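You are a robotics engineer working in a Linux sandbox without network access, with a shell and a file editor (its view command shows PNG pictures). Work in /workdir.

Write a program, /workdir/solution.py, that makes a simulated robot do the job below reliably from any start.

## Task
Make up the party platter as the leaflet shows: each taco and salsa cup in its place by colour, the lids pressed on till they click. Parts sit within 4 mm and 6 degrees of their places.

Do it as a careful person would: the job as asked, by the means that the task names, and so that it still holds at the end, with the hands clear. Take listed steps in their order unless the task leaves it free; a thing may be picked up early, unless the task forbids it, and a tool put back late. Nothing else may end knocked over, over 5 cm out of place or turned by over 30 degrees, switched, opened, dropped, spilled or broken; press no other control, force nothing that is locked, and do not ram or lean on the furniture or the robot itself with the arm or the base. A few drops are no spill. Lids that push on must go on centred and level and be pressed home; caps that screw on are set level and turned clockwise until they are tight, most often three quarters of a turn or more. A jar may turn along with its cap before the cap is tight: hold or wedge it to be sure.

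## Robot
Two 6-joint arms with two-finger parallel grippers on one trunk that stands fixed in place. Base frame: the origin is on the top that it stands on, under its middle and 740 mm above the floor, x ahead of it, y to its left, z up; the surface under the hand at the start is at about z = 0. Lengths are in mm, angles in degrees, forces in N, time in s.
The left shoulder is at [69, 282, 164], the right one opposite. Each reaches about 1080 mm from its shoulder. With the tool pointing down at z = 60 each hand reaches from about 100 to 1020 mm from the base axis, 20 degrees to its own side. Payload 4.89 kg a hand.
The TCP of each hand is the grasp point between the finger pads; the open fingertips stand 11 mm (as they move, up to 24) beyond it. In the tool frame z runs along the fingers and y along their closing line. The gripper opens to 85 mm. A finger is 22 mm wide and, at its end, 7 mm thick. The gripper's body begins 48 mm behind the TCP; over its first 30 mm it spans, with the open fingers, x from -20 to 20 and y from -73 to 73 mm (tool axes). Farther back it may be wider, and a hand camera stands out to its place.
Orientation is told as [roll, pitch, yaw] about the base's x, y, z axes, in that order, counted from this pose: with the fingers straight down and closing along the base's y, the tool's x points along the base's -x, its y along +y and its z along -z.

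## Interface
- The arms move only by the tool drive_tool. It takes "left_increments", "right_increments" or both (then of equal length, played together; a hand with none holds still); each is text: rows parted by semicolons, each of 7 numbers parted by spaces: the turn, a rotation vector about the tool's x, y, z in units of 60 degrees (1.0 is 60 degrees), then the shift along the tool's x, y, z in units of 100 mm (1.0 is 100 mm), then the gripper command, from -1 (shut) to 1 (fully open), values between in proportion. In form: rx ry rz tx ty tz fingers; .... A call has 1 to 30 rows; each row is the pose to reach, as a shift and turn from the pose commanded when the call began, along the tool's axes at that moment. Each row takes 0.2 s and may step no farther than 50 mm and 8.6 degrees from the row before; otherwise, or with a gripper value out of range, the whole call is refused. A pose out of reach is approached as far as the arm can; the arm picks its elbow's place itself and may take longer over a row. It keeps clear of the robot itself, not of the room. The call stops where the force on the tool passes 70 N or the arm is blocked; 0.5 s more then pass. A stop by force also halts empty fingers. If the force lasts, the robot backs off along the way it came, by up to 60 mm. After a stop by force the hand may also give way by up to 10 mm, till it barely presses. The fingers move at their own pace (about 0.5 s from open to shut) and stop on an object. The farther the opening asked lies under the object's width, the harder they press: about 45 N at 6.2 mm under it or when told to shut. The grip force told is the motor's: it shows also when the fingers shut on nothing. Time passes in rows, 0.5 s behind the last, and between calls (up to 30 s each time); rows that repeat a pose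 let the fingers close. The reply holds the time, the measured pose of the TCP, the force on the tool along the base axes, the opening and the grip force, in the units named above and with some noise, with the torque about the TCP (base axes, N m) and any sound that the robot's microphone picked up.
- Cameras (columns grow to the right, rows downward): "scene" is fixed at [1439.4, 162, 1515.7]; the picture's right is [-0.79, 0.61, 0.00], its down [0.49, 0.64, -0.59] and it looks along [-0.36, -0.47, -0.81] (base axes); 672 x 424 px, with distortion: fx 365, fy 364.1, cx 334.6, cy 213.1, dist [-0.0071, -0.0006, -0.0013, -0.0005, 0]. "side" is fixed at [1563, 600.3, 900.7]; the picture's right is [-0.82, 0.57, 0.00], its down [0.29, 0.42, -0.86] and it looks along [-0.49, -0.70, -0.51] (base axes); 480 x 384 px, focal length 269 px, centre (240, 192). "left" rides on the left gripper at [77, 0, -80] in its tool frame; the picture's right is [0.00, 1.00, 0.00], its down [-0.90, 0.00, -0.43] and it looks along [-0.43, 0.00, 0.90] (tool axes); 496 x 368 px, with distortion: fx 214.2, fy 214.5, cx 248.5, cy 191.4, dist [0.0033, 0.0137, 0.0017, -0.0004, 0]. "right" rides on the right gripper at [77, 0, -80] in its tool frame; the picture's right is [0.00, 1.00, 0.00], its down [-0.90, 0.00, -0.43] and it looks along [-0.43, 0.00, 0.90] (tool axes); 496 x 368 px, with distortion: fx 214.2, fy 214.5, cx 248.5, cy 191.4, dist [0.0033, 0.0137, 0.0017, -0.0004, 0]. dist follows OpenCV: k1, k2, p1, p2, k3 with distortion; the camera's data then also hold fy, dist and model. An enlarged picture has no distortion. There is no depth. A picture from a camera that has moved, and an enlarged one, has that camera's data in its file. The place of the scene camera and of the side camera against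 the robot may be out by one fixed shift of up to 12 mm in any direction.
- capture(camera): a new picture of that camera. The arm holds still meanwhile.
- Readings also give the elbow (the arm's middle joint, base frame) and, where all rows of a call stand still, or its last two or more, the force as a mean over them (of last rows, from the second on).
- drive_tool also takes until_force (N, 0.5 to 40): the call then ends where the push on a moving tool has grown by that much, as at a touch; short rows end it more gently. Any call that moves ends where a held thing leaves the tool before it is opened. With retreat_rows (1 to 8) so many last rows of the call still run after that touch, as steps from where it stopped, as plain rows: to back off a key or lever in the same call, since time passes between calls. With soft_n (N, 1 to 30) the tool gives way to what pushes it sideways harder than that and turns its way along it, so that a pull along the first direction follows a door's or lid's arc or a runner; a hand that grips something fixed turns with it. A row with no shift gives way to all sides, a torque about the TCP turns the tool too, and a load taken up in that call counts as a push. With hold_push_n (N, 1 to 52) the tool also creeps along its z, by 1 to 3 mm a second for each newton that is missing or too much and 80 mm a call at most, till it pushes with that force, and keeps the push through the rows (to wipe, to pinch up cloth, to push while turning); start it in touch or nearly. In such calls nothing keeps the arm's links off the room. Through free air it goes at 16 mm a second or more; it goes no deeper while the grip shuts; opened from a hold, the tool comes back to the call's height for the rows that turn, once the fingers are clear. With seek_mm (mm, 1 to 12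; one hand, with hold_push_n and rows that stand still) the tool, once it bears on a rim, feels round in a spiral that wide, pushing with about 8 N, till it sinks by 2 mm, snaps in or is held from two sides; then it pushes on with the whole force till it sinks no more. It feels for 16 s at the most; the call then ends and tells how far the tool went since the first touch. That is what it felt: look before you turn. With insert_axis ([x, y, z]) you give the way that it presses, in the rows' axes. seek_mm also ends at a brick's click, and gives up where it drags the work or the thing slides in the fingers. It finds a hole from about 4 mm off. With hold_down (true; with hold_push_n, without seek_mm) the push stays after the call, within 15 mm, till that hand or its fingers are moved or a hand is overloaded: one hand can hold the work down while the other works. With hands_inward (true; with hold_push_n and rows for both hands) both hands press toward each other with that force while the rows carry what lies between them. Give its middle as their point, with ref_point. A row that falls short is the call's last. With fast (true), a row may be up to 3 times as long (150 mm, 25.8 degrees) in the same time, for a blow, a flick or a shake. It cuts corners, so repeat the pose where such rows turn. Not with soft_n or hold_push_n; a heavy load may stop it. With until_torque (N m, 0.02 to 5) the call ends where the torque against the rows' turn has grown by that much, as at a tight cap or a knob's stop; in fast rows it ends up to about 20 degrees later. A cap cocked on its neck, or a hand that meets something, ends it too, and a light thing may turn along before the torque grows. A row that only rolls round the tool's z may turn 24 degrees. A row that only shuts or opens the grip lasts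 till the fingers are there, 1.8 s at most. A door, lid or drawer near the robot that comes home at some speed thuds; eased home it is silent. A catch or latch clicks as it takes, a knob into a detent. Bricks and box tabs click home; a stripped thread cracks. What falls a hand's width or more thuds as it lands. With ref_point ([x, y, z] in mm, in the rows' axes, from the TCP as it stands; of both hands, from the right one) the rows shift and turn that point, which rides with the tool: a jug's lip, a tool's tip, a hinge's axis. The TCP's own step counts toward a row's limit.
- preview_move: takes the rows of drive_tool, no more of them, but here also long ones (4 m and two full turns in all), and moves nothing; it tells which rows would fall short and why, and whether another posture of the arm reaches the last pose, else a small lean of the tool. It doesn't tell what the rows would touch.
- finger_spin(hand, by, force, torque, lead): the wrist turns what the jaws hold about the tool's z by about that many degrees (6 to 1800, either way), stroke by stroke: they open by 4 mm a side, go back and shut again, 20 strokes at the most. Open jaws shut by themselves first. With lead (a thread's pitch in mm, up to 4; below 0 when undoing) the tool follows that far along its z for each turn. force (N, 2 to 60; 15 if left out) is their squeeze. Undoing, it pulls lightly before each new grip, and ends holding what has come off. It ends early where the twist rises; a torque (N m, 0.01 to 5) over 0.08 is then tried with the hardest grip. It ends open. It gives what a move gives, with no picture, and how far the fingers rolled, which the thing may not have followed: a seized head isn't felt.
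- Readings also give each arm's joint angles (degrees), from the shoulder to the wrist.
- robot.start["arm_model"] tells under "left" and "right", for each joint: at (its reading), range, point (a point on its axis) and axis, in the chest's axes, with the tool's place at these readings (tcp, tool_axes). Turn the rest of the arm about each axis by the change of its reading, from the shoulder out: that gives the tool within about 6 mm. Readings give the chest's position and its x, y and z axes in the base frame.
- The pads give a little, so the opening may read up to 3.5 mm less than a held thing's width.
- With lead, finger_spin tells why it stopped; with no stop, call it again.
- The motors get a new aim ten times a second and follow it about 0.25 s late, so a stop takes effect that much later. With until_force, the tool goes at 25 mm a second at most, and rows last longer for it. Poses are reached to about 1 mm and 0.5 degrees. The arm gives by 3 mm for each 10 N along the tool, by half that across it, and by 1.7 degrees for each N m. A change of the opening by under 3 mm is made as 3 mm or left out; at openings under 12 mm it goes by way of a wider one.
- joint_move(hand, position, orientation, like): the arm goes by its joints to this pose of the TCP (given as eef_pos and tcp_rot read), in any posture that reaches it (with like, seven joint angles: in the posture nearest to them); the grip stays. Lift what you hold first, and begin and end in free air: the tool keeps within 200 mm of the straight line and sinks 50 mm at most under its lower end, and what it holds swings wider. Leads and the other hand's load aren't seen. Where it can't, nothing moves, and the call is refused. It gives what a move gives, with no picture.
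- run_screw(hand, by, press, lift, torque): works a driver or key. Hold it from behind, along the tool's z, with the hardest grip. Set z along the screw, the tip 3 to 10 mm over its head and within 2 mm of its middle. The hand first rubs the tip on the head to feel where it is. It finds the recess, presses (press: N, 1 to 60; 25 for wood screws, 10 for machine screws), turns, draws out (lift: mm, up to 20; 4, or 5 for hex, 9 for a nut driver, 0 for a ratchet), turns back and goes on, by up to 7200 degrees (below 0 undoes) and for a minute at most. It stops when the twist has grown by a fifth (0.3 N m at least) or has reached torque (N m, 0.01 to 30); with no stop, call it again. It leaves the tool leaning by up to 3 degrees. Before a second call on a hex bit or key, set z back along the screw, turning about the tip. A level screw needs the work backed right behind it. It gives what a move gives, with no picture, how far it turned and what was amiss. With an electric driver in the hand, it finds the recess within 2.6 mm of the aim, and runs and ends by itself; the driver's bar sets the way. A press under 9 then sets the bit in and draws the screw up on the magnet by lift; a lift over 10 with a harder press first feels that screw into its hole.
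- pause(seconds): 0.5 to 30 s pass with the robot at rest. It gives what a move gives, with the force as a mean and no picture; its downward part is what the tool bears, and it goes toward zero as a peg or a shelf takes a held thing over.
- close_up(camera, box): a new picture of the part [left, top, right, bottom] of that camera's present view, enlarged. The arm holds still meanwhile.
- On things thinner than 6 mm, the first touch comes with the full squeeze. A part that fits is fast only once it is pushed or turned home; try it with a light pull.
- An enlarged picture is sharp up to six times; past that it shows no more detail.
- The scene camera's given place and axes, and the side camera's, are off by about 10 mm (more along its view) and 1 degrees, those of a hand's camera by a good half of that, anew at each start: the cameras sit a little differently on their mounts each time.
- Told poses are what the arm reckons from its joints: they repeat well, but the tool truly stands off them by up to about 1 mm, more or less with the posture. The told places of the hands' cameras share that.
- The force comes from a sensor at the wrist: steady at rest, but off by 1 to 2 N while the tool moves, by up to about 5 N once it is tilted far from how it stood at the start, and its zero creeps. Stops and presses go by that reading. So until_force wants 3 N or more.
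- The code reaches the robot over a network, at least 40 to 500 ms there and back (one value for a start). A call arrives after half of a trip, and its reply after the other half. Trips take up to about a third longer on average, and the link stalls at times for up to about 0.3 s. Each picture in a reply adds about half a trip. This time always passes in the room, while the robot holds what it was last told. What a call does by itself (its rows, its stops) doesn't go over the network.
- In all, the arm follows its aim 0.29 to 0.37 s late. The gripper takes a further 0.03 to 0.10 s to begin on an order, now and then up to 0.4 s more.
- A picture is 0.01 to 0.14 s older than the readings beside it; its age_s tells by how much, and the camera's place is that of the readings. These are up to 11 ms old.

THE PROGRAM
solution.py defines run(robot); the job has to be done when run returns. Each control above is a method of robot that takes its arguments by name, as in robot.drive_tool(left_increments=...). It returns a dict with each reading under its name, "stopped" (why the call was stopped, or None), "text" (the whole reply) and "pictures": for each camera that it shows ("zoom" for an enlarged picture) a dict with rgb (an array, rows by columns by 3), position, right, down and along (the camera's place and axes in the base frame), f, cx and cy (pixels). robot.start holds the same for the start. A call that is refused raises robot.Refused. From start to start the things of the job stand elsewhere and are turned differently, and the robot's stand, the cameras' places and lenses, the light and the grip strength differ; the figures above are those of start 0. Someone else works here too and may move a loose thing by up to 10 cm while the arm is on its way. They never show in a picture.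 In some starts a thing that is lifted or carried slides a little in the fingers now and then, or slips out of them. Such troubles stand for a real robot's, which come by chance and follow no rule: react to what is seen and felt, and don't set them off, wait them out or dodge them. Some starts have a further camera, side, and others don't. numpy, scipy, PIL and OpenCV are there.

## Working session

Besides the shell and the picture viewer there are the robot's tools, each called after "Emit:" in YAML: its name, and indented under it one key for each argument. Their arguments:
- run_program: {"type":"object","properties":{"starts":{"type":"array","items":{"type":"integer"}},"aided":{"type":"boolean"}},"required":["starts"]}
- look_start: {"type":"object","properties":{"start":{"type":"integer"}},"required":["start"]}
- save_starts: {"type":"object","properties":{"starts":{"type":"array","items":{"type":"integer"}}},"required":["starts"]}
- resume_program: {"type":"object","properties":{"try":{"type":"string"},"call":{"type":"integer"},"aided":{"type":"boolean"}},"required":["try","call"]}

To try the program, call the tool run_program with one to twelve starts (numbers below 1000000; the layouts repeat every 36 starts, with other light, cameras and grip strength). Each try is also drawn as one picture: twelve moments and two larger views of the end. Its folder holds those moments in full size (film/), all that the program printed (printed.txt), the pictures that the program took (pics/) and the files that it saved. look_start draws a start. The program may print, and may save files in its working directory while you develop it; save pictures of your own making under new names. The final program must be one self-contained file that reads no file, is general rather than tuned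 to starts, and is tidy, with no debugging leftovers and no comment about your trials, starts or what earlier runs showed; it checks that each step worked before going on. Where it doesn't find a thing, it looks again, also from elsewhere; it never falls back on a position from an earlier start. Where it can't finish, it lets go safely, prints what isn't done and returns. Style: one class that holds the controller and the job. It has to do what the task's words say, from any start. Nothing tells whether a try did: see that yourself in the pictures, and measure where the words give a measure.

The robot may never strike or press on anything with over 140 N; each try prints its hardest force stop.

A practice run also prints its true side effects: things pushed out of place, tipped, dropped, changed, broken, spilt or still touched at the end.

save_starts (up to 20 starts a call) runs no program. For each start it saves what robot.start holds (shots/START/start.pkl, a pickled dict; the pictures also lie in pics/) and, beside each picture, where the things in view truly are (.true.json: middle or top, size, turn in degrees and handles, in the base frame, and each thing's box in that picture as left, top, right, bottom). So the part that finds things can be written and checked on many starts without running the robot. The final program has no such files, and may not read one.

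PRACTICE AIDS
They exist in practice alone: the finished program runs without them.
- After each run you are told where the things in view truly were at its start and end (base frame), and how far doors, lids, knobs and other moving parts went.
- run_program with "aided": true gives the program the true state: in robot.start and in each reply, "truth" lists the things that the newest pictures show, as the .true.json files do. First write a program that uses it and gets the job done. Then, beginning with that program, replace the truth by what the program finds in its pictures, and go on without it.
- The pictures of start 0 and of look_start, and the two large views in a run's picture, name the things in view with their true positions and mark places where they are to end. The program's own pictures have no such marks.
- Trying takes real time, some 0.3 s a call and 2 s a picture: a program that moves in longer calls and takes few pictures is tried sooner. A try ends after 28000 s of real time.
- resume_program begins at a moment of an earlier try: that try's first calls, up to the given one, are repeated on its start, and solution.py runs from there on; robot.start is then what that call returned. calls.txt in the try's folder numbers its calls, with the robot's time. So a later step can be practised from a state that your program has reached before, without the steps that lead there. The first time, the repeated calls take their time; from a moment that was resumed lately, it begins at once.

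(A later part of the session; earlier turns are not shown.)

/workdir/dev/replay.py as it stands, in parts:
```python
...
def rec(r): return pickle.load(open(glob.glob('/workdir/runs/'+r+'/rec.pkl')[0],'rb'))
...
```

```bash
cd /workdir && sed -n 760,1099p dev/job.py; cat dev/rec.py; cat dev/mk.sh
```

```text
    def refine(self, views, part):
        """The pose that best explains some views of a part, found in the last: at rest unless it clearly leans."""
        kind = KINDS[part.kind]
        views = [view for view in views if self.in_clear(view, self.project(view, spot(part, kind.body))).mean() > 0.5]
        if not views:
            return moved(part, support=0)
        sight_line = part.pos - views[-1].position
        pos = part.pos + (self.rest_height(part) + FALLEN_Z * fallen(part) - part.pos[2]) * sight_line / sight_line[2]
        if fallen(part):
            rot = turn(np.degrees(np.arctan2(part.rot[1, 2], part.rot[0, 2])), FALLEN_TILT)
            level = self.fit(views, moved(part, pos=pos, rot=rot), [0.3, 10, 10, 10, 0, 0])
            leaning = [self.fit(views, level, [6, 10, 10, 10, 8, 0])]
        elif part.kind == "taco":
            starts = [moved(part, pos=pos, rot=turn(heading(part.rot) + flip)) for flip in (0, 180)]
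            level = max((self.fit(views, start, [10, 10, 0.7, 0, 0, 10]) for start in starts),
                        key=lambda option: option.support + 0.02 * (option.rot[:, 0] @ part.rot[:, 0]))
            starts = [level] + [moved(part, rot=part.rot @ turn(flip)) for flip in (0, 180) if level.support < 0.7]
            leaning = [self.fit(views, start, [10, 10, 6, 8, 8, 10]) for start in starts]
        else:
            level = self.fit(views, moved(part, pos=pos, rot=np.eye(3)), [10, 10, 0.3, 0, 0, 0])
            rots = [part.rot] + [spin(18 * axis) for axis in circle(1, 0, 4)] if level.support < 0.8 else []
            leaning = [self.fit(views, moved(part, rot=rot), [10, 10, 6, 10, 10, 0]) for rot in rots]
        leaning = [one for one in leaning if tilt(one.rot) > kind.level or abs(one.pos[2] - level.pos[2]) > 7]
        best = max([level] + leaning, key=lambda option: option.support + 0.08 * (option is level))
        return moved(best, views=views)

    def taken(self, part, others):
        """Whether a find may really be some other thing: a known part, a ring or a picture on the leaflet."""
        local = (part.pos - self.station.pos) @ self.station.rot
        if part.kind != "taco" and part.colour not in HUES:
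            others = others + [place for place in self.places if place.kind == "cup"]
        return (local[0] < -125 and abs(local[1]) < 215) or any(apart(part.pos, other.pos) < 30 for other in others)

    def locate(self, view, part):
        """Brings a part's pose up to date from a close view, also if it has been moved; False if it doesn't show."""
        near = self.match(view, part, 12)
        finds = [self.match(view, guess, 12) for guess in self.guesses(view, part.kind, part.colour, part.pos[2])
                 if apart(guess.pos, part.pos) < 140 and not self.taken(guess, self.others(part))]
        find = max(filter(None, [near] + finds), key=lambda find: find.support + 0.15 * (find is near), default=None)
        if find:
            find = self.refine(part.views[-1:] * bool(apart(find.pos, part.pos) < 6) + [view], find)
        if not find or find.support < CREDIBLE:
            return False
        part.pos, part.rot, part.support, part.views = find.pos, find.rot, find.support, find.views
        return True

    def find_again(self, hand, part):
        """Looks for a part round its last pose, from where a hand is and then from other sides."""
        if self.locate(self.look(hand), part):
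            return True
        frame = moved(self.station, pos=part.pos * [1, 1, 0])
        return any(self.locate(view, part) for pose in SECOND_LOOKS for view in self.looks(hand, frame, [pose]))

    def survey(self):
        """Looks over the station with both hands, each time from other sides, and lists the loose parts."""
        swing = (0, -45, 45, -90)[self.surveys % 4]
        self.surveys += 1
        views, finds = [], []
        for hand, poses in SURVEY_POSES.items():
            views += self.looks(hand, self.station, np.add(poses, (0, 0, 0, swing, 0)))
        self.parts = [part for part in self.parts if part.place or self.taken(part, [])]
        for kind, lying in (("taco", False), ("cup", False), ("lid", False), ("cup", True)):
            for colour in dict.fromkeys(self.missing(kind)):
                found = [(find.kind, find.colour) for find in finds if find.support > CERTAIN]
                if not (lying and (kind, colour) in found):
                    self.search(views, kind, colour, lying, finds)
        for find in sorted(finds, key=lambda find: -find.support):
            wanted = find.support > CREDIBLE and find.colour in self.missing(find.kind)
            if wanted and not self.taken(find, self.parts):
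                self.parts.append(find)

    def search(self, views, kind, colour, lying, finds):
        """Adds to finds whatever else looks like such a part in some views, standing or lying on its side."""
        sideways = [turn(yaw, FALLEN_TILT) for yaw in range(0, 360, 30) if lying]
        radius = 16 if kind == "taco" or lying else 5
        for view in views:
            for guess in self.guesses(view, kind, colour, BOARD_Z + 1):
                if self.taken(guess, self.parts + [find for find in finds if find.support > CERTAIN]):
                    continue
                starts = [moved(guess, pos=guess.pos + 22 * UP - 14 * rot[:, 2], rot=rot) for rot in sideways]
                matches = [self.match(view, start, radius) for start in starts or [guess]]
                if any(matches):
                    best = max(filter(None, matches), key=lambda match: match.support)
                    finds.append(self.refine([other for other in views if other is not view] + [view], best))

    def missing(self, kind):
        """The colours of the parts of a kind whose whereabouts aren't known."""
        colours = [place.colour for place in self.places if place.kind == kind]
        for part in self.parts:
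            if part.kind == kind:
                colours.remove(part.colour)
        return colours

    # Handling parts

    def pick_up(self, part):
        """Comes down on a part, looking at it all the way, and grips it; returns the grip's plan."""
        kind, plan, height = KINDS[part.kind], self.plan_grip(part), HOVER
        for _ in range(12):
            hand, touched = plan.hand, False
            if height == HOVER:
                self.openings[hand] = kind.opening
                self.travel(hand, (plan.pos + HOVER * UP, plan.rot))
            elif height == LOW:
                self.line_up(hand, plan.pos + LOW * UP, plan.rot)
            else:
                self.drive(hand, [(plan.pos + LOW * UP, plan.rot)])
                touched = self.drive(hand, [(plan.pos, plan.rot)], 5, until_force=4)
            seen = self.locate(self.look(hand), part)
            if not seen and height == HOVER:
                raise Setback("it isn't where it was seen")
            before, plan = plan, self.plan_grip(part, plan)
            same = seen and plan.hand == hand and np.trace(plan.rot.T @ before.rot) > 2.97
            shift = apart(plan.pos, before.pos)
            if height == 0 and same and shift < 3.5 and self.poses[hand][0][2] < plan.pos[2] + 3.5:
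                if touched:
                    self.lift(hand, 1.5)
                break
            height = {HOVER: LOW, LOW: 0, 0: HOVER}[height] if same and shift < 15 else HOVER
        else:
            raise Setback("the fingers didn't get round it")
        self.set_fingers(hand, kind.squeeze)
        if not self.gripping(hand) or abs(self.widths[hand] - kind.width) > 5:
            raise Setback("the fingers didn't close on it")
        pos, rot = self.poses[hand]
        part.grip = SimpleNamespace(pos=(part.pos - pos) @ rot * [1, 0, 1], rot=plan.rot.T @ part.rot)
        part.plan, part.views, self.load = plan, [], part
        return plan

    def follow_load(self, hand):
        pos, rot = self.poses[hand]
        self.load.pos, self.load.rot = pos + rot @ self.load.grip.pos, rot @ self.load.grip.rot

    def check_grip(self, view):
        """Measures how far the load has slid in the fingers."""
        part, (pos, rot) = self.load, self.poses[view.hand]
        self.follow_load(view.hand)
        seen = self.fit([view], part, [1.2, 1.2, 2, 2, 2, 0.5], (3, 2, 1.5, 1))
        if seen.support > CREDIBLE:
            part.grip.pos = (seen.pos - pos) @ rot

    def set_down(self, hand, pos, rot):
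        """Lowers the load to pos; tells whether it got there without being held up by something."""
        end = self.pose_for(self.load, pos, rot)
        if apart(self.poses[hand][0], end) > 8:
            self.travel(hand, (end + 16 * UP, rot))
        else:
            self.line_up(hand, end + 16 * UP, rot, 15)
        self.drive(hand, [(end - 3 * UP, rot)], 2.5, until_force=3)
        return self.poses[hand][0][2] < end[2] + 7

    def put_in(self, place):
        """Sets the right hand's load in its place, after a look at how it is held and at the platter."""
        # A clear lid is looked at in front of the platter, where the plain board shows through it.
        offset = {"taco": (0, 0, 62), "cup": (0, 0, 22), "lid": (62, 0, 12)}[place.kind]
        for attempt in range(3):
            rot = self.platter.rot @ DOWN
            self.travel("right", (self.pose_for(self.load, place.pos + self.platter.rot @ offset, rot), rot))
            view = self.look("right")
            self.check_grip(view)
            if attempt != 1 and not self.platter_stays(view):
                self.follow_platter()
            elif self.set_down("right", place.pos, rot):
                return
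        raise Setback("it doesn't go down into its place")

    def put_aside(self, hand, goal):
        """Sets the load down on a free spot near a goal; where something holds it up, on another."""
        tried = []
        for _ in range(4):
            pos, rot = self.plan_rest(self.load, goal, tried)
            if self.set_down(hand, pos, rot):
                return
            tried.append(pos)

    def let_go(self, hand):
        """Opens the fingers, if they are shut on a part or were, and draws the hand up."""
        if self.load:
            self.follow_load(hand)
            part, self.load = self.load, None
            part.pos = np.r_[part.pos[:2], self.rest_height(part)]
        opening = min((kind.opening for kind in KINDS.values() if kind.squeeze == self.openings[hand]), default=None)
        if opening:
            self.set_fingers(hand, opening)
        self.lift(hand, np.clip(150 - self.poses[hand][0][2], 10, HOVER))

    def recover(self, hand):
        """Ends a move that went wrong: what the hand still holds is set down on a free spot."""
        try:
            if self.load and self.gripping(hand):
                self.put_aside(hand, self.poses[hand][0])
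        except Setback as setback:
            print("Setting it down:", setback)
        self.let_go(hand)

    def bring(self, part, place):
        """Moves a part to its place or, if the grip is awkward, to where the right hand can take it well.

        Tells whether the part is seen afterwards; one that isn't has to be searched for.
        """
        try:
            plan = self.pick_up(part)
            if plan.hand == "right" and plan.direct:
                self.put_in(place)
            else:
                self.put_aside(plan.hand, place.pos)
            self.let_go(plan.hand)
        except Setback as setback:
            print(f"Moving the {self.name(place)}: {setback}")
            self.recover(self.working)
        seen = self.find_again(self.working, part)
        self.parts = self.others(part) + [part] * seen
        return seen

    def press(self, lid, place):
        """Presses a lid that lies on its cup, harder step by step, till it clicks."""
        rot, top = self.platter.rot @ DOWN, place.pos + (12 + fingertip(20)) * UP
        self.openings["right"] = 20
        self.travel("right", (top + 50 * UP, rot))
        self.set_fingers("right", 20)
        self.drive("right", [(top + 12 * UP, rot)])
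        touched = self.drive("right", [(top - 6 * UP, rot)], 1.5, until_force=4)
        level = touched and self.poses["right"][0][2] < top[2] + 2.2
        for _ in range(10 * level):
            if self.clicked or self.reading["right_ft_force"][2] > 50:
                break
            pos, facing = self.poses["right"]
            self.drive("right", [(pos - 3 * UP, facing)] * 3, 1.5, until_force=40)
        self.lift("right", 80)
        self.parts = self.others(lid) + [lid] * touched

    # The job

    @staticmethod
    def name(place):
        return f"{place.colour} {place.kind}" if place.colour else place.kind

    def seated(self, part, place, tolerance):
        """Whether a part is in its place as far as is known; whether a lid lies level there is left to the touch."""
        off, above = apart(part.pos, place.pos), abs(part.pos[2] - place.pos[2])
        if part.kind == "lid":
            return off < 5 and above < 10
        turned = abs(wrap(2 * (heading(part.rot) - heading(self.platter.rot)))) / 2 if part.kind == "taco" else 0
        return off < tolerance + 0.7 * (part.kind == "cup") and above < 5 and max(turned, tilt(part.rot)) < 5

    def content(self, place):
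        return next((part for part in self.parts if part.place is place), None)

    def fill(self, place):
        """Works on a place till the right part is seen in it or, for a lid, has clicked."""
        self.clicked, last_survey = False, self.surveys + 4
        for attempt in range(ATTEMPTS):
            if attempt in (3, 6) or place.colour in self.missing(place.kind) and self.surveys < last_survey:
                self.survey()
            while not self.loose(place) and self.surveys < last_survey:
                self.survey()
            if not self.loose(place):
                return
            part = min(self.loose(place), key=lambda part: apart(part.pos, place.pos))
            seen = self.bring(part, place)
            seated = self.seated(part, place, min(2.2 + 0.4 * attempt, 3.3))
            if place.kind == "lid" and seated and not self.clicked:
                self.press(part, place)
            if self.clicked if place.kind == "lid" else seen and seated:
                part.place, self.parts = place, self.others(part) + [part]
                return

    def loose(self, place):
        return [part for part in self.parts if self.name(part) == self.name(place) and not part.place]

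    def strays(self, kind):
        """Looks over the platter; returns the placed parts of a kind that neither of two views shows in place."""
        placed, strays = [part for part in self.parts if part.kind == kind and part.place and not part.closed], []
        for y in RING_YS:
            doubtful = [part for part in placed if abs(part.place.offset[1] - y) <= 50]
            for pose in ((25, y, 160, 0, 0), (45, y, 150, 25, 0)):
                for view in self.looks("right", self.platter, [pose] if doubtful else []):
                    if not self.platter_stays(view):
                        self.follow_platter()
                    doubtful = [part for part in doubtful
                                if not (self.locate(view, part) and self.seated(part, part.place, 3.3))]
            strays += doubtful
        return strays

    def arrange(self, kind):
        """Fills the places for a kind of part in their order, then checks them all and puts right what is amiss."""
        for _ in range(3):
            for place in self.places:
                if place.kind == kind and not self.content(place):
                    self.fill(place)
            strays = self.strays(kind)
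            if not strays:
                return
            for part in strays:
                part.place = None

    def close_cups(self):
        """Presses a lid onto each open cup that is in its ring, where the cup has come to stand."""
        for ring, place in zip(self.places[-6:-3], self.places[-3:]):
            cup = self.content(ring)
            if cup and not cup.closed:
                place.pos = np.r_[cup.pos[:2], LID_Z]
                self.fill(place)
                cup.closed = bool(self.content(place))

    def undone(self):
        return [self.name(place) for place in self.places if not self.content(place)] if self.places else ["everything"]

    def withdraw(self):
        """Sets down what is still held and parks the hand that was at work."""
        try:
            if self.load:
                self.recover(self.working)
            if self.working:
                self.park(self.working)
        except Setback as setback:
            print("Drawing back:", setback)

    def run(self):
        """Follows the leaflet's steps, twice if something is left; tacos can slide, so they are checked again last."""
        for _ in range(2):
            try:
                if not self.places:
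                    self.set_up()
                self.arrange("taco")
                self.arrange("cup")
                self.close_cups()
                self.arrange("taco")
            except Setback as setback:
                print("Interrupted:", setback)
            self.withdraw()
            if not self.undone():
                print("The platter is made up.")
                return
        print("Not done:", ", ".join(self.undone()))


def run(robot):
    PlatterJob(robot).run()


# ---- practice recorder (not part of the final program)
import pickle as _pk, time as _tm, traceback as _tb
class _Rec:
    def __init__(s, r):
        s.r = r; s.Refused = r.Refused; s.start = r.start; s.log = [('start', {}, r.start)]; s.truth = r.start.get('truth'); s.t = 0; s.n = 0
    def __getattr__(s, k):
        def f(**kw):
            out = getattr(s.r, k)(**kw); s.log.append((k, kw, out)); s.n += 1
            s.truth = out.get('truth') or s.truth; s.t = out.get('t', s.t)
            for key in out:
                if 'leant' in key: print('!!! LEANT', s.n, key, out[key], out.get('right_eef_pos'), out.get('right_tcp_rot'))
            if s.n > 700: raise KeyboardInterrupt
            if out.get('heard') and out['heard'] != 'snap': print('!!! heard', s.n, out['heard'])
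            return out
        return f
class _Job(PlatterJob):
    def err(s, part):
        T = [t for t in (s.robot.truth or []) if (t['name'].endswith('taco') if part.kind == 'taco' else ('lid' in t['name']) if part.kind == 'lid' else 'salsa' in t['name'])]
        if not T: return ''
        c = spot(part, [0, 0, {'taco': 29, 'cup': 17, 'lid': 6.5}[part.kind]])
        t = min(T, key=lambda t: np.linalg.norm(c - t['centre']))
        return 'err%s T%d/%d' % (np.round(c - t['centre'], 1), tilt(part.rot), t.get('tilt', 0)) + (' y%.0f' % wrap(heading(part.rot) + 90 - t['yaw']) if part.kind == 'taco' else '')
    def say(s, *a): s.lines.append(' '.join(map(str, (s.robot.n, *a))))
    def loc(s, p): return np.round((p - s.station.pos) @ s.station.rot).astype(int)
    def locate(s, view, part):
        old = part.pos; ok = super().locate(view, part)
        s.say('  locate', part.kind, part.colour, ok, s.loc(part.pos), 'd%.1f' % apart(old, part.pos), 's%.2f' % part.support, 'T%.0f' % tilt(part.rot), s.err(part))
        if not ok or apart(old, part.pos) > 12: print(s.lines[-1])
        return ok
    def survey(s):
        super().survey()
        for p in s.parts: s.say('  survey', p.kind, p.colour, s.loc(p.pos), 's%.2f' % p.support, 'T%.0f' % tilt(p.rot), 'h%.0f' % heading(p.rot), len(p.views))
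        print(s.robot.n, 'survey', s.surveys, 'missing', [s.missing(k) for k in KINDS])
    def pick_up(s, part):
        p = super().pick_up(part); h = p.hand
        s.say('grip', h, 'yaw %.0f lean %d cost %.0f' % (heading(p.rot @ DOWN), p.lean, p.cost), 'w', s.widths[h], 'f', s.reading[h + '_gripper_force'], np.round(part.grip.pos, 1))
        if p.cost > 70 or p.lean: print(s.lines[-1])
        return p
    def check_grip(s, view):
        old = s.load.grip.pos; super().check_grip(view); s.follow_load(view.hand)
        s.say('  held', np.round(s.load.grip.pos - old, 1), s.err(s.load))
    def platter_stays(s, view):
        sight = s.fit([view], s.platter, [5, 5, 0, 0, 0, 1]); ok = super().platter_stays(view)
        s.say('  platter', ok, np.round(sight.pos - s.platter.pos, 1), 's%.2f' % sight.support)
        if not ok: print(s.lines[-1])
        return ok
    def set_down(s, hand, pos, rot):
        ok = super().set_down(hand, pos, rot)
        s.say('  down', hand, s.loc(pos), ok, 'dz %.1f' % (s.poses[hand][0] - s.pose_for(s.load, pos, rot))[2], bool(s.reading['stopped']))
        if not ok: print(s.lines[-1])
        return ok
    def seated(s, part, place, tol):
        ok = super().seated(part, place, tol); s.say('seated', ok, np.round(part.pos - place.pos, 1))
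        if not ok and apart(part.pos, place.pos) < 30: print(s.lines[-1], part.kind)
        return ok
    def press(s, lid, place):
        n = len(s.robot.log); super().press(lid, place); ok = s.clicked
        s.say('press', ok, [(o['right_eef_pos'][2], round(o['right_ft_force'][2])) for k, kw, o in s.robot.log[n:] if 'until_force' in kw])
        if not ok: print(s.lines[-1])
        return ok
def run(robot):
    r = _Rec(robot); j = _Job(r); j.lines = []
    try: j.run()
    finally:
        open('log.txt', 'w').write('\n'.join(j.lines) + '\n')
        _pk.dump(r.log, open('rec.pkl', 'wb')); print('t', r.t, 'calls', r.n)
#!/bin/sh
cd /workdir; if [ "$1" = final ]; then cp dev/job.py solution.py; else cat dev/job.py dev/rec.py > solution.py; fi; python3 -m py_compile solution.py
```

```bash
cd /workdir && sh dev/mk.sh && cp dev/job.py dev/job_v4.py && df -h . | tail -1 && du -sh runs
```

```text
/dev/vda        252G  5.2G   76G   7% /
3.6G	runs
```

Emit:
run_program:
  starts: [46,38,41,44,48,50]
  aided: true

```text
start 46: the program ran to its end; ended at 560 s after 322 calls; force stops 0; side effects: none; picture: runs/021_start46/film.png
truly, at the start (base frame, mm): party platter middle [494.0, -69.0, 37.0], turned 88.0 degrees; yellow taco middle [399.0, -371.0, 43.0], turned 178.0 degrees; purple taco middle [539.0, 235.0, 43.0], turned 178.0 degrees; red taco middle [420.0, 239.0, 43.0], turned 178.0 degrees; yellow taco middle [519.0, -375.0, 43.0], turned 178.0 degrees; purple taco middle [459.0, -373.0, 43.0], turned 178.0 degrees; red taco middle [479.0, 237.0, 43.0], turned 178.0 degrees; red salsa cup middle [643.0, -429.0, 29.0], turned -128.0 degrees; green salsa cup middle [659.0, -146.0, 29.0], turned 33.0 degrees; white salsa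 cup middle [729.0, -330.0, 22.0], turned 37.0 degrees; cup lid middle [702.0, 82.0, 18.0], turned -141.0 degrees; cup lid middle [616.0, 162.0, 18.0], turned -9.0 degrees; cup lid middle [634.0, 337.0, 13.0], turned -108.0 degrees; taco rail middle [459.0, -373.0, 34.0], turned 178.0 degrees; taco rail middle [479.0, 237.0, 34.0], turned 178.0 degrees; green prep board middle [434.0, -67.0, 6.0], turned 88.0 degrees
truly, at the end (base frame, mm): party platter middle [494.0, -69.0, 37.0], turned 88.0 degrees; yellow taco middle [446.0, -216.0, 50.0], turned 88.0 degrees; purple taco middle [454.0, 22.0, 50.0], turned 88.0 degrees; red taco middle [456.0, 84.0, 50.0], turned 88.0 degrees; yellow taco middle [452.0, -37.0, 50.0], turned 88.0 degrees; purple taco middle [448.0, -157.0, 50.0], turned 88.0 degrees; red taco middle [450.0, -96.0, 50.0], turned 88.0 degrees; red salsa cup middle [556.0, -171.0, 36.0], turned -130.0 degrees; green salsa cup middle [560.0, -71.0, 36.0], turned 31.0 degrees; white salsa cup middle [563.0, 28.0, 36.0], turned -19.0 degrees; cup lid middle [556.0, -171.0, 53.0], turned -99.0 degrees; cup lid middle [560.0, -71.0, 53.0], turned -37.0 degrees; cup lid middle [563.0, 28.0, 53.0], turned -96.0 degrees; taco rail middle [459.0, -373.0, 34.0], turned 178.0 degrees; loose red shirt middle [378.0, 497.0, 44.0], its own corners (two of the hem, then the upper outer ends) [[473.0, 506.0, 5.0], [368.0, 478.0, 2.0], [459.0, 626.0, 12.0], [448.0, 437.0, 1.0]], the middle of its top edge [267.0, 530.0, 5.0], 12% lying open; green prep board middle [434.0, -67.0, 6.0], turned 88.0 degrees
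39 survey 1 missing [[], [], []]
109   platter False [ 0.3 -0.1  0. ] s0.14
183 grip right yaw 172 lean 90 cost 98 w 51.3 f 20.9 [-31.1  -0.   11.4]
252   locate lid None True [162 220  12] d51.2 s0.53 T0 err[0.8 0.4 0.5] T0/0
The platter is made up.
t 560.1 calls 322

start 38: the program ran to its end; ended at 1095 s after 591 calls; force stops 0; side effects: none; picture: runs/021_start38/film.png
truly, at the start (base frame, mm): party platter middle [487.0, -55.0, 37.0], turned 87.0 degrees; yellow taco middle [287.0, -365.0, 41.0], turned -7.0 degrees; purple taco middle [539.0, 247.0, 43.0], turned 177.0 degrees; red taco middle [420.0, 254.0, 43.0], turned 177.0 degrees; yellow taco middle [505.0, -362.0, 43.0], turned 177.0 degrees; purple taco middle [445.0, -358.0, 43.0], turned 177.0 degrees; red taco middle [480.0, 251.0, 43.0], turned 177.0 degrees; red salsa cup middle [589.0, -397.0, 29.0], turned 41.0 degrees; green salsa cup middle [638.0, -224.0, 29.0], turned 87.0 degrees; white salsa cup middle [633.0, -309.0, 29.0], turned 87.0 degrees; cup lid middle [685.0, 21.0, 18.0], turned 111.0 degrees; cup lid middle [661.0, 180.0, 18.0], turned 87.0 degrees; cup lid middle [651.0, 294.0, 18.0], turned -128.0 degrees; taco rail middle [480.0, 251.0, 34.0], turned 177.0 degrees; green prep board middle [427.0, -52.0, 6.0], turned 87.0 degrees; platter leaflet middle [261.0, -42.0, 145.0], turned 87.0 degrees
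truly, at the end (base frame, mm): party platter middle [487.0, -55.0, 37.0], turned 87.0 degrees; yellow taco middle [235.0, -323.0, 26.0], turned -2.0 degrees; purple taco middle [449.0, 37.0, 50.0], turned 87.0 degrees; red taco middle [453.0, 96.0, 50.0], turned 87.0 degrees; yellow taco middle [436.0, -203.0, 50.0], turned 87.0 degrees; purple taco middle [438.0, -144.0, 50.0], turned 87.0 degrees; red taco middle [443.0, -83.0, 50.0], turned 87.0 degrees; red salsa cup middle [547.0, -159.0, 36.0], turned 38.0 degrees; green salsa cup middle [553.0, -58.0, 36.0], turned 84.0 degrees; white salsa cup middle [558.0, 41.0, 36.0], turned 84.0 degrees; cup lid middle [547.0, -159.0, 53.0], turned 108.0 degrees; cup lid middle [553.0, -58.0, 53.0], turned 125.0 degrees; cup lid middle [558.0, 41.0, 53.0], turned -88.0 degrees; taco rail middle [445.0, -358.0, 34.0], turned 177.0 degrees; loose red shirt middle [378.0, 497.0, 44.0], its own corners (two of the hem, then the upper outer ends) [[473.0, 507.0, 5.0], [368.0, 478.0, 2.0], [458.0, 627.0, 12.0], [448.0, 438.0, 1.0]], the middle of its top edge [267.0, 530.0, 5.0], 12% lying open; taco rail middle [480.0, 251.0, 34.0], turned 177.0 degrees
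41 survey 1 missing [[], [], []]
91   locate taco yellow False [-182 -321   12] d0.0 s0.80 T0 err[ 52.3 -41.3  15.1] T0/79 y-5
93   locate taco yellow False [-182 -321   12] d0.0 s0.80 T0 err[ 52.3 -41.3  15.1] T0/79 y-5
Moving the yellow taco: it isn't where it was seen
95   locate taco yellow False [-182 -321   12] d0.0 s0.80 T0 err[ 52.3 -41.3  15.1] T0/79 y-5
97   locate taco yellow False [-182 -321   12] d0.0 s0.80 T0 err[ 52.3 -41.3  15.1] T0/79 y-5
99   locate taco yellow False [-182 -321   12] d0.0 s0.80 T0 err[ 52.3 -41.3  15.1] T0/79 y-5
101   locate taco yellow False [-182 -321   12] d0.0 s0.80 T0 err[ 52.3 -41.3  15.1] T0/79 y-5
119 survey 2 missing [['yellow'], [], []]
135 survey 3 missing [['yellow'], [], []]
153 survey 4 missing [['yellow'], [], []]
171 survey 5 missing [['yellow'], [], []]
376 survey 6 missing [['yellow'], [], []]
392 survey 7 missing [['yellow'], [], []]
411 survey 8 missing [['yellow'], [], []]
429 survey 9 missing [['yellow'], [], []]
454 survey 10 missing [['yellow'], [], []]
470 survey 11 missing [['yellow'], [], []]
488 survey 12 missing [['yellow'], [], []]
507 survey 13 missing [['yellow'], [], []]
532 survey 14 missing [['yellow'], [], []]
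548 survey 15 missing [['yellow'], [], []]
566 survey 16 missing [['yellow'], [], []]
584 survey 17 missing [['yellow'], [], []]
Not done: yellow taco
t 1094.5 calls 591

start 41: the program ran to its end; ended at 508 s after 296 calls; force stops 0; side effects: none; picture: runs/021_start41/film.png
truly, at the start (base frame, mm): party platter middle [503.0, -80.0, 37.0], turned 90.0 degrees; yellow taco middle [416.0, -384.0, 43.0], turned 180.0 degrees; purple taco middle [540.0, 225.0, 43.0], turned 180.0 degrees; red taco middle [420.0, 226.0, 43.0], turned 180.0 degrees; yellow taco middle [536.0, -385.0, 43.0], turned 180.0 degrees; purple taco middle [476.0, -384.0, 43.0], turned 180.0 degrees; red taco middle [480.0, 226.0, 43.0], turned 180.0 degrees; red salsa cup middle [665.0, -425.0, 29.0], turned 172.0 degrees; green salsa cup middle [710.0, -168.0, 29.0], turned -128.0 degrees; white salsa cup middle [698.0, -311.0, 29.0], turned -95.0 degrees; cup lid middle [664.0, 79.0, 18.0], turned 90.0 degrees; cup lid middle [689.0, 164.0, 18.0], turned 157.0 degrees; cup lid middle [572.0, 420.0, 6.0], turned 178.0 degrees; green prep board middle [443.0, -79.0, 6.0], turned 90.0 degrees; platter leaflet middle [276.0, -78.0, 145.0], turned 90.0 degrees; taco rail middle [480.0, 226.0, 34.0], turned 180.0 degrees
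truly, at the end (base frame, mm): party platter middle [503.0, -80.0, 37.0], turned 90.0 degrees; yellow taco middle [459.0, -229.0, 50.0], turned 90.0 degrees; purple taco middle [460.0, 12.0, 50.0], turned 90.0 degrees; red taco middle [461.0, 71.0, 50.0], turned 90.0 degrees; yellow taco middle [460.0, -49.0, 50.0], turned 90.0 degrees; purple taco middle [459.0, -169.0, 50.0], turned 90.0 degrees; red taco middle [459.0, -109.0, 50.0], turned 90.0 degrees; red salsa cup middle [567.0, -179.0, 36.0], turned 168.0 degrees; green salsa cup middle [568.0, -80.0, 36.0], turned -128.0 degrees; white salsa cup middle [569.0, 20.0, 36.0], turned -101.0 degrees; cup lid middle [567.0, -179.0, 53.0], turned 89.0 degrees; cup lid middle [568.0, -80.0, 53.0], turned -158.0 degrees; cup lid middle [569.0, 20.0, 53.0], turned -137.0 degrees; taco rail middle [476.0, -384.0, 34.0], turned 180.0 degrees; loose red shirt middle [378.0, 497.0, 44.0], its own corners (two of the hem, then the upper outer ends) [[473.0, 506.0, 5.0], [368.0, 478.0, 2.0], [459.0, 626.0, 12.0], [448.0, 437.0, 1.0]], the middle of its top edge [267.0, 530.0, 5.0], 12% lying open; green prep board middle [443.0, -79.0, 6.0], turned 90.0 degrees
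39 survey 1 missing [[], [], []]
141   locate cup red True [ 112 -311   12] d61.7 s0.95 T0 err[ 6.5 -3.2 -0.2] T0/0
The platter is made up.
t 508.3 calls 296

start 44: the program ran to its end; ended at 454 s after 278 calls; force stops 0; side effects: none; picture: runs/021_start44/film.png
truly, at the start (base frame, mm): party platter middle [500.0, -70.0, 37.0], turned 90.0 degrees; yellow taco middle [357.0, -368.0, 41.0], turned -175.0 degrees; purple taco middle [535.0, 235.0, 43.0], turned -180.0 degrees; red taco middle [415.0, 235.0, 43.0], turned -180.0 degrees; yellow taco middle [535.0, -375.0, 43.0], turned -180.0 degrees; purple taco middle [475.0, -375.0, 43.0], turned -180.0 degrees; red taco middle [475.0, 235.0, 43.0], turned -180.0 degrees; red salsa cup middle [689.0, -324.0, 29.0], turned -126.0 degrees; green salsa cup middle [675.0, -121.0, 29.0], turned 0.0 degrees; white salsa cup middle [679.0, -205.0, 29.0], turned 155.0 degrees; cup lid middle [689.0, 35.0, 18.0], turned 25.0 degrees; cup lid middle [637.0, 168.0, 18.0], turned 81.0 degrees; cup lid middle [635.0, 296.0, 18.0], turned -120.0 degrees; taco rail middle [475.0, 235.0, 34.0], turned -180.0 degrees; green prep board middle [440.0, -70.0, 6.0], turned 90.0 degrees; platter leaflet middle [273.0, -70.0, 145.0], turned 90.0 degrees
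truly, at the end (base frame, mm): party platter middle [500.0, -70.0, 37.0], turned 90.0 degrees; yellow taco middle [457.0, -39.0, 50.0], turned 90.0 degrees; purple taco middle [457.0, 20.0, 50.0], turned 90.0 degrees; red taco middle [457.0, 81.0, 50.0], turned 90.0 degrees; yellow taco middle [457.0, -219.0, 50.0], turned 90.0 degrees; purple taco middle [456.0, -159.0, 50.0], turned 90.0 degrees; red taco middle [457.0, -100.0, 50.0], turned 90.0 degrees; red salsa cup middle [565.0, -170.0, 36.0], turned -128.0 degrees; green salsa cup middle [566.0, -70.0, 36.0], turned 1.0 degrees; white salsa cup middle [566.0, 30.0, 36.0], turned 155.0 degrees; cup lid middle [565.0, -170.0, 53.0], turned 24.0 degrees; cup lid middle [566.0, -70.0, 53.0], turned 81.0 degrees; cup lid middle [566.0, 30.0, 53.0], turned -76.0 degrees; taco rail middle [475.0, -375.0, 34.0], turned 180.0 degrees; loose red shirt middle [378.0, 497.0, 44.0], its own corners (two of the hem, then the upper outer ends) [[473.0, 507.0, 5.0], [368.0, 478.0, 2.0], [458.0, 627.0, 12.0], [448.0, 438.0, 1.0]], the middle of its top edge [267.0, 530.0, 5.0], 12% lying open; green prep board middle [440.0, -70.0, 6.0], turned 90.0 degrees
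39 survey 1 missing [[], [], []]
The platter is made up.
t 453.8 calls 278

start 48: the program ran to its end; ended at 544 s after 316 calls; force stops 0; side effects: none; picture: runs/021_start48/film.png
truly, at the start (base frame, mm): party platter middle [485.0, -60.0, 37.0], turned 88.0 degrees; yellow taco middle [388.0, -362.0, 43.0], turned 178.0 degrees; purple taco middle [532.0, 243.0, 43.0], turned 178.0 degrees; red taco middle [412.0, 248.0, 43.0], turned 178.0 degrees; yellow taco middle [508.0, -366.0, 43.0], turned 178.0 degrees; purple taco middle [448.0, -364.0, 43.0], turned 178.0 degrees; red taco middle [472.0, 246.0, 43.0], turned 178.0 degrees; red salsa cup middle [614.0, -442.0, 29.0], turned -58.0 degrees; green salsa cup middle [649.0, -213.0, 29.0], turned 118.0 degrees; white salsa cup middle [636.0, -311.0, 29.0], turned 88.0 degrees; cup lid middle [697.0, 70.0, 18.0], turned -86.0 degrees; cup lid middle [610.0, 181.0, 18.0], turned 169.0 degrees; cup lid middle [641.0, 347.0, 13.0], turned -70.0 degrees; taco rail middle [448.0, -364.0, 34.0], turned 178.0 degrees; green prep board middle [425.0, -58.0, 6.0], turned 88.0 degrees; platter leaflet middle [259.0, -52.0, 145.0], turned 88.0 degrees
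truly, at the end (base frame, mm): party platter middle [485.0, -60.0, 37.0], turned 88.0 degrees; yellow taco middle [436.0, -208.0, 50.0], turned 88.0 degrees; purple taco middle [446.0, 32.0, 50.0], turned 88.0 degrees; red taco middle [448.0, 93.0, 50.0], turned 88.0 degrees; yellow taco middle [444.0, -28.0, 50.0], turned 88.0 degrees; purple taco middle [438.0, -147.0, 50.0], turned 88.0 degrees; red taco middle [440.0, -88.0, 50.0], turned 88.0 degrees; red salsa cup middle [546.0, -163.0, 36.0], turned -61.0 degrees; green salsa cup middle [550.0, -62.0, 36.0], turned 112.0 degrees; white salsa cup middle [554.0, 37.0, 36.0], turned 85.0 degrees; cup lid middle [546.0, -163.0, 53.0], turned -46.0 degrees; cup lid middle [550.0, -62.0, 53.0], turned 167.0 degrees; cup lid middle [554.0, 37.0, 53.0], turned -30.0 degrees; taco rail middle [448.0, -364.0, 34.0], turned 178.0 degrees; loose red shirt middle [378.0, 497.0, 44.0], its own corners (two of the hem, then the upper outer ends) [[473.0, 506.0, 5.0], [368.0, 478.0, 2.0], [459.0, 626.0, 12.0], [448.0, 437.0, 1.0]], the middle of its top edge [267.0, 530.0, 5.0], 12% lying open; taco rail middle [472.0, 246.0, 34.0], turned 178.0 degrees
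40 survey 1 missing [[], [], []]
115 seated False [-2.3  0.3 -0.2] taco
170   locate cup green True [162 -72  12] d74.2 s0.53 T0 err[  0.4 -13.3   0. ] T0/0
172   locate cup green True [159 -48  12] d24.4 s0.76 T0 err[-0.4  0.1 -0. ] T0/0
280 grip left yaw 90 lean -15 cost 69 w 57.7 f 20.1 [ 2.3  0.  18.6]
The platter is made up.
t 544.0 calls 316

start 50: the program ran to its end; ended at 595 s after 300 calls; force stops 0; side effects: none; picture: runs/021_start50/film.png
truly, at the start (base frame, mm): party platter middle [496.0, -77.0, 37.0], turned 90.0 degrees; yellow taco middle [321.0, -365.0, 41.0], turned 179.0 degrees; purple taco middle [531.0, 228.0, 43.0], turned 180.0 degrees; red taco middle [411.0, 228.0, 43.0], turned 180.0 degrees; yellow taco middle [531.0, -382.0, 43.0], turned 180.0 degrees; purple taco middle [471.0, -382.0, 43.0], turned 180.0 degrees; red taco middle [471.0, 228.0, 43.0], turned 180.0 degrees; red salsa cup middle [658.0, -463.0, 29.0], turned 31.0 degrees; green salsa cup middle [656.0, -237.0, 29.0], turned 90.0 degrees; white salsa cup middle [674.0, -320.0, 29.0], turned -174.0 degrees; cup lid middle [694.0, 32.0, 18.0], turned 50.0 degrees; cup lid middle [637.0, 179.0, 18.0], turned -8.0 degrees; cup lid middle [637.0, 306.0, 18.0], turned -125.0 degrees; green prep board middle [436.0, -77.0, 6.0], turned 90.0 degrees; taco rail middle [471.0, 228.0, 34.0], turned 180.0 degrees; platter leaflet middle [270.0, -77.0, 145.0], turned 90.0 degrees
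truly, at the end (base frame, mm): party platter middle [496.0, -77.0, 37.0], turned 90.0 degrees; yellow taco middle [454.0, -45.0, 50.0], turned 90.0 degrees; purple taco middle [454.0, 12.0, 50.0], turned 90.0 degrees; red taco middle [454.0, 74.0, 50.0], turned 90.0 degrees; yellow taco middle [453.0, -226.0, 50.0], turned 90.0 degrees; purple taco middle [454.0, -165.0, 50.0], turned 90.0 degrees; red taco middle [453.0, -107.0, 50.0], turned 90.0 degrees; red salsa cup middle [561.0, -178.0, 36.0], turned 31.0 degrees; green salsa cup middle [562.0, -77.0, 36.0], turned 91.0 degrees; white salsa cup middle [562.0, 22.0, 36.0], turned -169.0 degrees; cup lid middle [561.0, -178.0, 53.0], turned 50.0 degrees; cup lid middle [562.0, -77.0, 53.0], turned 34.0 degrees; cup lid middle [562.0, 22.0, 53.0], turned -75.0 degrees; taco rail middle [471.0, -382.0, 34.0], turned 180.0 degrees; loose red shirt middle [378.0, 497.0, 44.0], its own corners (two of the hem, then the upper outer ends) [[473.0, 506.0, 5.0], [368.0, 478.0, 2.0], [459.0, 626.0, 12.0], [448.0, 437.0, 1.0]], the middle of its top edge [267.0, 530.0, 5.0], 12% lying open; green prep board middle [436.0, -77.0, 6.0], turned 90.0 degrees
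39 survey 1 missing [[], [], []]
215   locate lid None True [163 274  12] d30.1 s0.61 T0 err[-0.3 -0.3  0.5] T0/0
The platter is made up.
t 594.8 calls 300
```

```bash
cd /workdir && sed -n 1,70p runs/021_start38/log.txt && sed -n 60,100p runs/021_start38/calls.txt | cut -c1-200; cat dev/replay.py
```

```text
41   survey cup red [ 121 -335   12] s0.82 T0 h0 3
41   survey taco yellow [-181 -321   13] s0.82 T0 h-97 3
41   survey cup green [ 160 -160   12] s0.78 T0 h0 4
41   survey taco yellow [  35 -305   14] s0.76 T0 h87 4
41   survey taco red [-25 304  14] s0.74 T0 h87 3
41   survey cup white [ 160 -245   12] s0.69 T0 h0 4
41   survey lid None [143 357  12] s0.68 T0 h0 5
41   survey lid None [192  87  12] s0.64 T0 h0 5
41   survey taco red [-84 304  15] s0.64 T0 h86 2
41   survey lid None [159 244  12] s0.64 T0 h0 5
41   survey taco purple [ 34 305  13] s0.62 T0 h87 4
41   survey taco purple [ -25 -306   13] s0.60 T0 h87 3
43   locate taco yellow True [  35 -306   14] d0.3 s0.80 T0 err[-0.1  1.1 -0.1] T0/0 y-0
45   locate taco yellow True [  35 -306   14] d0.3 s0.80 T0 err[-0.1  0.8 -0.1] T0/0 y-0
48   locate taco yellow True [  35 -306   14] d0.3 s0.73 T0 err[-0.2  0.6 -0.4] T0/0 y-0
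49 grip right yaw 87 lean 0 cost 3 w 37.8 f 9.7 [ 0.6 -0.  67.2]
51   held [0.8 0.1 0.6] err[ 0.1  0.7 -0.3] T0/1 y-0
51   platter True [0.4 0.2 0. ] s0.37
53   down right [ -43 -150   21] True dz -0.9 True
56   locate taco yellow True [ -44 -151   21] d0.7 s0.83 T0 err[-1.1  1.1 -0.1] T0/0 y-0
56 seated True [-0.6 -0.7 -0.1]
58   locate taco purple True [ -25 -306   14] d0.3 s0.76 T0 err[-0.   0.5 -0.5] T0/0 y-0
60   locate taco purple True [ -25 -306   13] d0.2 s0.78 T0 err[-0.1  0.3 -0.7] T0/0 y-0
63   locate taco purple True [ -25 -306   13] d0.2 s0.67 T0 err[-0.1  0.2 -0.6] T0/0 y-0
64 grip right yaw 87 lean 0 cost -9 w 37.8 f 10.0 [-1.1  0.  66.7]
66   held [0. 0. 0.] err[0.4 2.8 1.4] T0/5 y0
66   platter True [0.2 0.1 0. ] s0.28
68   down right [-43 -90  21] True dz 4.9 True
71   locate taco purple True [-44 -91  21] d2.7 s0.67 T0 err[-0.7  1.3 -0.1] T0/0 y-1
71 seated True [-1.5 -1.4 -0.1]
73   locate taco red True [-25 304  14] d0.1 s0.70 T0 err[-1.1  0.2  0.2] T0/0 y-0
75   locate taco red True [-25 304  14] d0.2 s0.80 T0 err[-1.2  0.4 -0.3] T0/0 y-0
78   locate taco red True [-25 304  14] d0.0 s0.71 T0 err[-1.3  0.4 -0.5] T0/0 y-0
79 grip right yaw 87 lean 0 cost 6 w 37.8 f 9.1 [-0.1 -0.  67. ]
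82   held [0.5 0.1 0.9] err[ 0.1  1.  -0.7] T0/1 y0
82   platter True [-0.2  0.2  0. ] s0.24
84   down right [-43 -30  21] True dz -1.4 True
87   locate taco red True [-44 -30  21] d0.5 s0.82 T0 err[-1.3  1.6 -0.2] T0/0 y-1
87 seated True [-0.5 -0.  -0.2]
89   locate taco yellow True [-182 -321   12] d0.4 s0.80 T0 err[0.3 0.7 0.1] T0/0 y-0
91   locate taco yellow False [-182 -321   12] d0.0 s0.80 T0 err[ 52.3 -41.3  15.1] T0/79 y-5
93   locate taco yellow False [-182 -321   12] d0.0 s0.80 T0 err[ 52.3 -41.3  15.1] T0/79 y-5
95   locate taco yellow False [-182 -321   12] d0.0 s0.80 T0 err[ 52.3 -41.3  15.1] T0/79 y-5
97   locate taco yellow False [-182 -321   12] d0.0 s0.80 T0 err[ 52.3 -41.3  15.1] T0/79 y-5
99   locate taco yellow False [-182 -321   12] d0.0 s0.80 T0 err[ 52.3 -41.3  15.1] T0/79 y-5
101   locate taco yellow False [-182 -321   12] d0.0 s0.80 T0 err[ 52.3 -41.3  15.1] T0/79 y-5
101 seated False [-158.3 -342.9   -8.9]
119   survey taco yellow [ -44 -151   21] s0.83 T0 h-3 1
119   survey taco purple [-44 -91  21] s0.67 T0 h-4 1
119   survey taco red [-44 -30  21] s0.82 T0 h-4 1
119   survey cup red [ 121 -335   12] s0.81 T0 h0 2
119   survey lid None [143 356  12] s0.70 T0 h0 4
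119   survey cup white [ 160 -246   12] s0.69 T0 h0 2
119   survey lid None [192  87  12] s0.68 T0 h0 6
119   survey lid None [159 244  12] s0.66 T0 h0 4
119   survey taco red [-85 304  14] s0.65 T0 h86 4
119   survey cup green [ 160 -160   12] s0.65 T0 h0 4
119   survey taco purple [ 36 302  14] s0.50 T0 h87 4
135   survey taco yellow [ -44 -151   21] s0.83 T0 h-3 1
135   survey taco purple [-44 -91  21] s0.67 T0 h-4 1
135   survey taco red [-44 -30  21] s0.82 T0 h-4 1
135   survey lid None [159 243  12] s0.67 T0 h0 3
135   survey cup red [ 121 -335   12] s0.66 T0 h0 2
135   survey taco purple [ 35 305  14] s0.63 T0 h87 4
135   survey cup white [ 159 -246   12] s0.63 T0 h0 2
135   survey lid None [143 357  12] s0.60 T0 h0 3
135   survey lid None [192  87  12] s0.59 T0 h0 3
135   survey taco red [-85 305  14] s0.56 T0 h87 2
135   survey cup green [ 159 -161   12] s0.55 T0 h0 3
153   survey taco yellow [ -44 -151   21] s0.83 T0 h-3 1
60 123.9 s capture
61 125.1 s drive_tool
62 127.1 s drive_tool
63 127.3 s capture
64 129.2 s drive_tool
65 133.5 s drive_tool
66 133.7 s capture
67 135.7 s drive_tool
68 137.7 s drive_tool
69 139.5 s drive_tool
70 141.0 s drive_tool
71 141.1 s capture
72 145.2 s drive_tool
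73 145.4 s capture
74 147.2 s drive_tool
75 147.4 s capture
76 148.6 s drive_tool
77 150.7 s drive_tool
78 150.8 s capture
79 152.7 s drive_tool
80 157.1 s drive_tool
81 158.2 s drive_tool
82 158.3 s capture
83 160.3 s drive_tool
84 162.9 s drive_tool
85 164.6 s drive_tool
86 166.2 s drive_tool
87 166.4 s capture
88 170.4 s drive_tool
89 170.6 s capture
90 172.5 s drive_tool
91 172.7 s capture
92 174.6 s drive_tool
93 174.8 s capture
94 176.0 s drive_tool
95 176.2 s capture
96 181.7 s drive_tool
97 181.9 s capture
98 186.7 s drive_tool
99 186.8 s capture
100 190.0 s drive_tool
"""Replays a recorded try: gives the job object as it was at each capture."""
import pickle,glob,numpy as np,os,sys
import job
from job import *
from data import crop,mont
np.set_printoptions(precision=2,suppress=True,linewidth=200)
def rec(r): return pickle.load(open(glob.glob('/workdir/runs/'+r+'/rec.pkl')[0],'rb'))
class Done(BaseException): pass
class Tape:
    Refused=RuntimeError
    def __init__(s,L): s.L=L; s.start=L[0][2]; s.n=0
    def __getattr__(s,k):
        def f(**kw):
            s.n+=1
            if s.L[s.n][0]!=k: raise Done(f'diverged at {s.n}')
            return s.L[s.n][2]
        return f
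def setup(r):
    L=rec(r); j=PlatterJob(Tape(L)); j.set_up(); return j,L
def view_at(j,L,n):
    m=max(i for i in range(n) if 'right_eef_pos' in L[i][2]); j.note(L[m][2])
    h=L[n][1]['camera']; return j.make_view(h,L[n][2]['pictures'][h])
```

View /workdir/runs/021_start38/film.png

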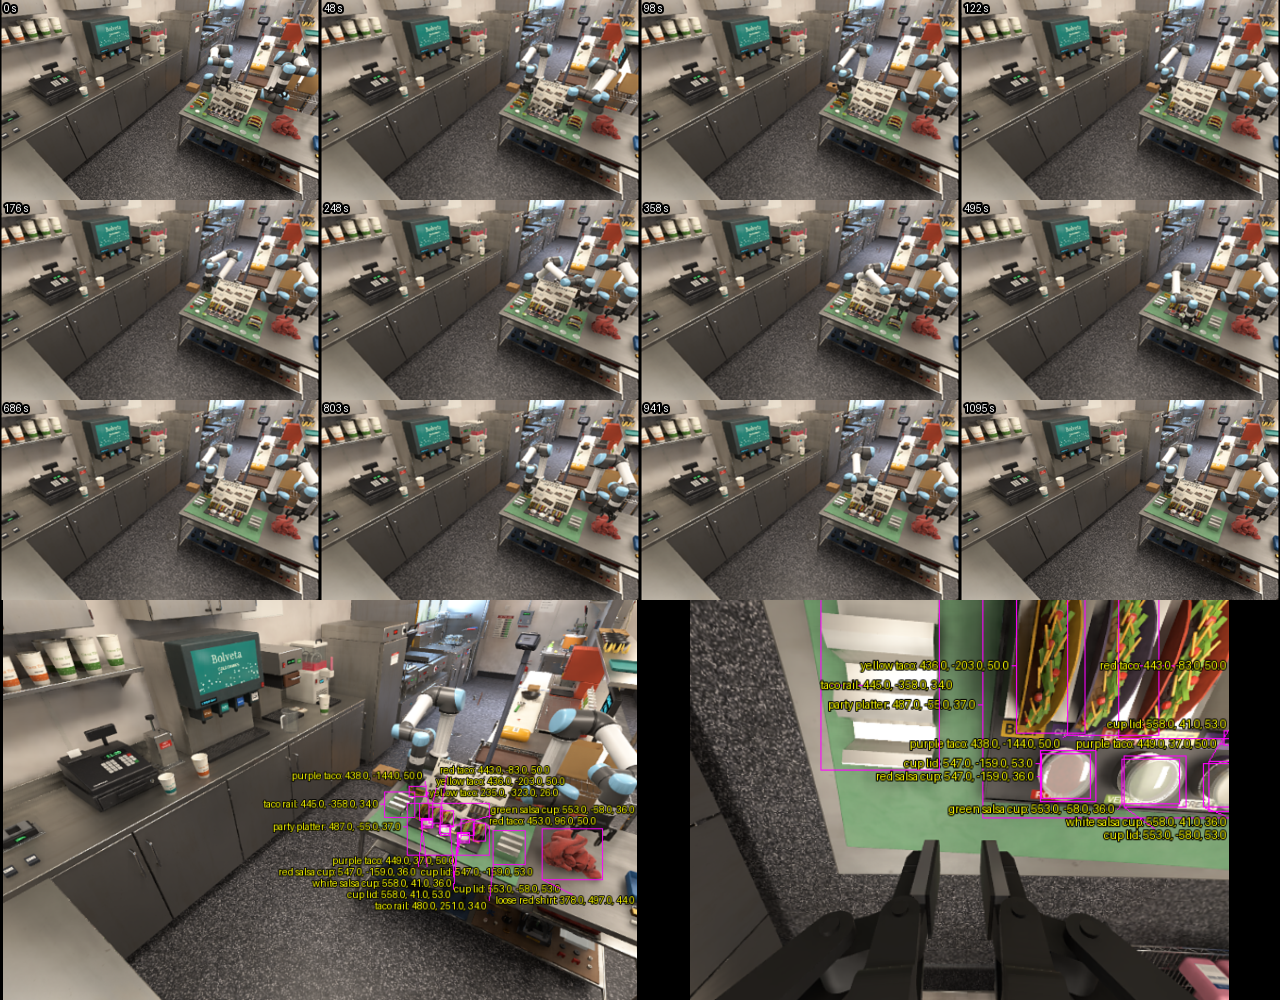

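```bash
cd /workdir/dev && cat > t40.py <<'E'
from replay import *
L=rec('021_start38')
for n in range(86,104):
    k,kw,o=L[n]
    if k=='drive_tool': print(n,o['t'],o['right_eef_pos'],o['right_tcp_rot'],o['right_ft_force'],o['right_grip_width'],o['stopped'],o.get('heard'))
    else:
        print(n,[ (t['centre'],t.get('tilt'),t['yaw']) for t in o['truth'] if t['name']=='yellow taco' and t['centre'][0]<350])
ims=[L[n][2]['pictures']['right']['rgb'] for n in (89,91,93,97,99,101)]
cv2.imwrite('/tmp/a.png',cv2.cvtColor(np.vstack([np.hstack(ims[:3]),np.hstack(ims[3:])]),cv2.COLOR_RGB2BGR))
print([t for t in L[93][2]['truth'] if t['name']=='yellow taco'])
E
python3 t40.py
```

```text
86 166.2 [442.5, -81.0, 150.0] [-0.1, 0.1, -3.4] [0.1, -0.4, 0.2] 52.3 None None
87 [([287.0, -365.0, 41.0], 0, -7.0)]
88 170.4 [287.9, -365.4, 164.0] [0.1, 0.1, -97.0] [0.3, 0.1, 0.3] 52.3 None None
89 [([287.0, -365.0, 41.0], 0, -7.0)]
90 172.5 [288.2, -364.7, 107.3] [0.0, 0.0, -96.9] [-0.2, 0.0, 0.5] 52.3 None None
91 [([235.0, -323.0, 26.0], 79, -2.0)]
92 174.6 [288.1, -364.3, 163.2] [0.1, 0.0, -96.9] [0.2, 0.1, -0.2] 52.3 None None
93 [([235.0, -323.0, 26.0], 79, -2.0)]
94 176.0 [288.2, -364.2, 172.9] [0.1, 0.0, -96.9] [0.1, -0.1, 0.3] 52.3 None None
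95 [([235.0, -323.0, 26.0], 79, -2.0)]
96 181.7 [288.4, -364.2, 170.4] [0.0, 0.2, 56.8] [-0.1, 0.0, 0.5] 52.3 None None
97 [([235.0, -323.0, 26.0], 79, -2.0)]
98 186.7 [287.1, -365.2, 170.2] [0.0, 0.1, -63.5] [0.2, 0.1, 0.2] 52.3 None None
99 [([235.0, -323.0, 26.0], 79, -2.0)]
100 190.0 [258.0, -362.4, 199.9] [-0.1, 0.0, -3.0] [0.2, -0.4, 0.3] 52.3 None None
101 [([235.0, -323.0, 26.0], 79, -2.0)]
102 193.1 [539.8, -280.4, 239.7] [0.3, 0.1, -0.1] [-0.5, -0.5, 0.0] 52.3 None None
103 195.8 [539.7, -280.6, 239.6] [0.3, 0.1, -0.2] [-0.3, 0.0, 0.1] 52.3 None None
[{'name': 'yellow taco', 'centre': [235.0, -323.0, 26.0], 'size': [40.0, 130.0, 57.0], 'yaw': -2.0, 'tilt': 79, 'foot_top_z': [1.0, 52.0]}, {'name': 'yellow taco', 'centre': [436.0, -203.0, 50.0], 'size': [40.0, 130.0, 57.0], 'yaw': 87.0, 'tilt': 0, 'foot_top_z': [21.0, 78.0]}]
```

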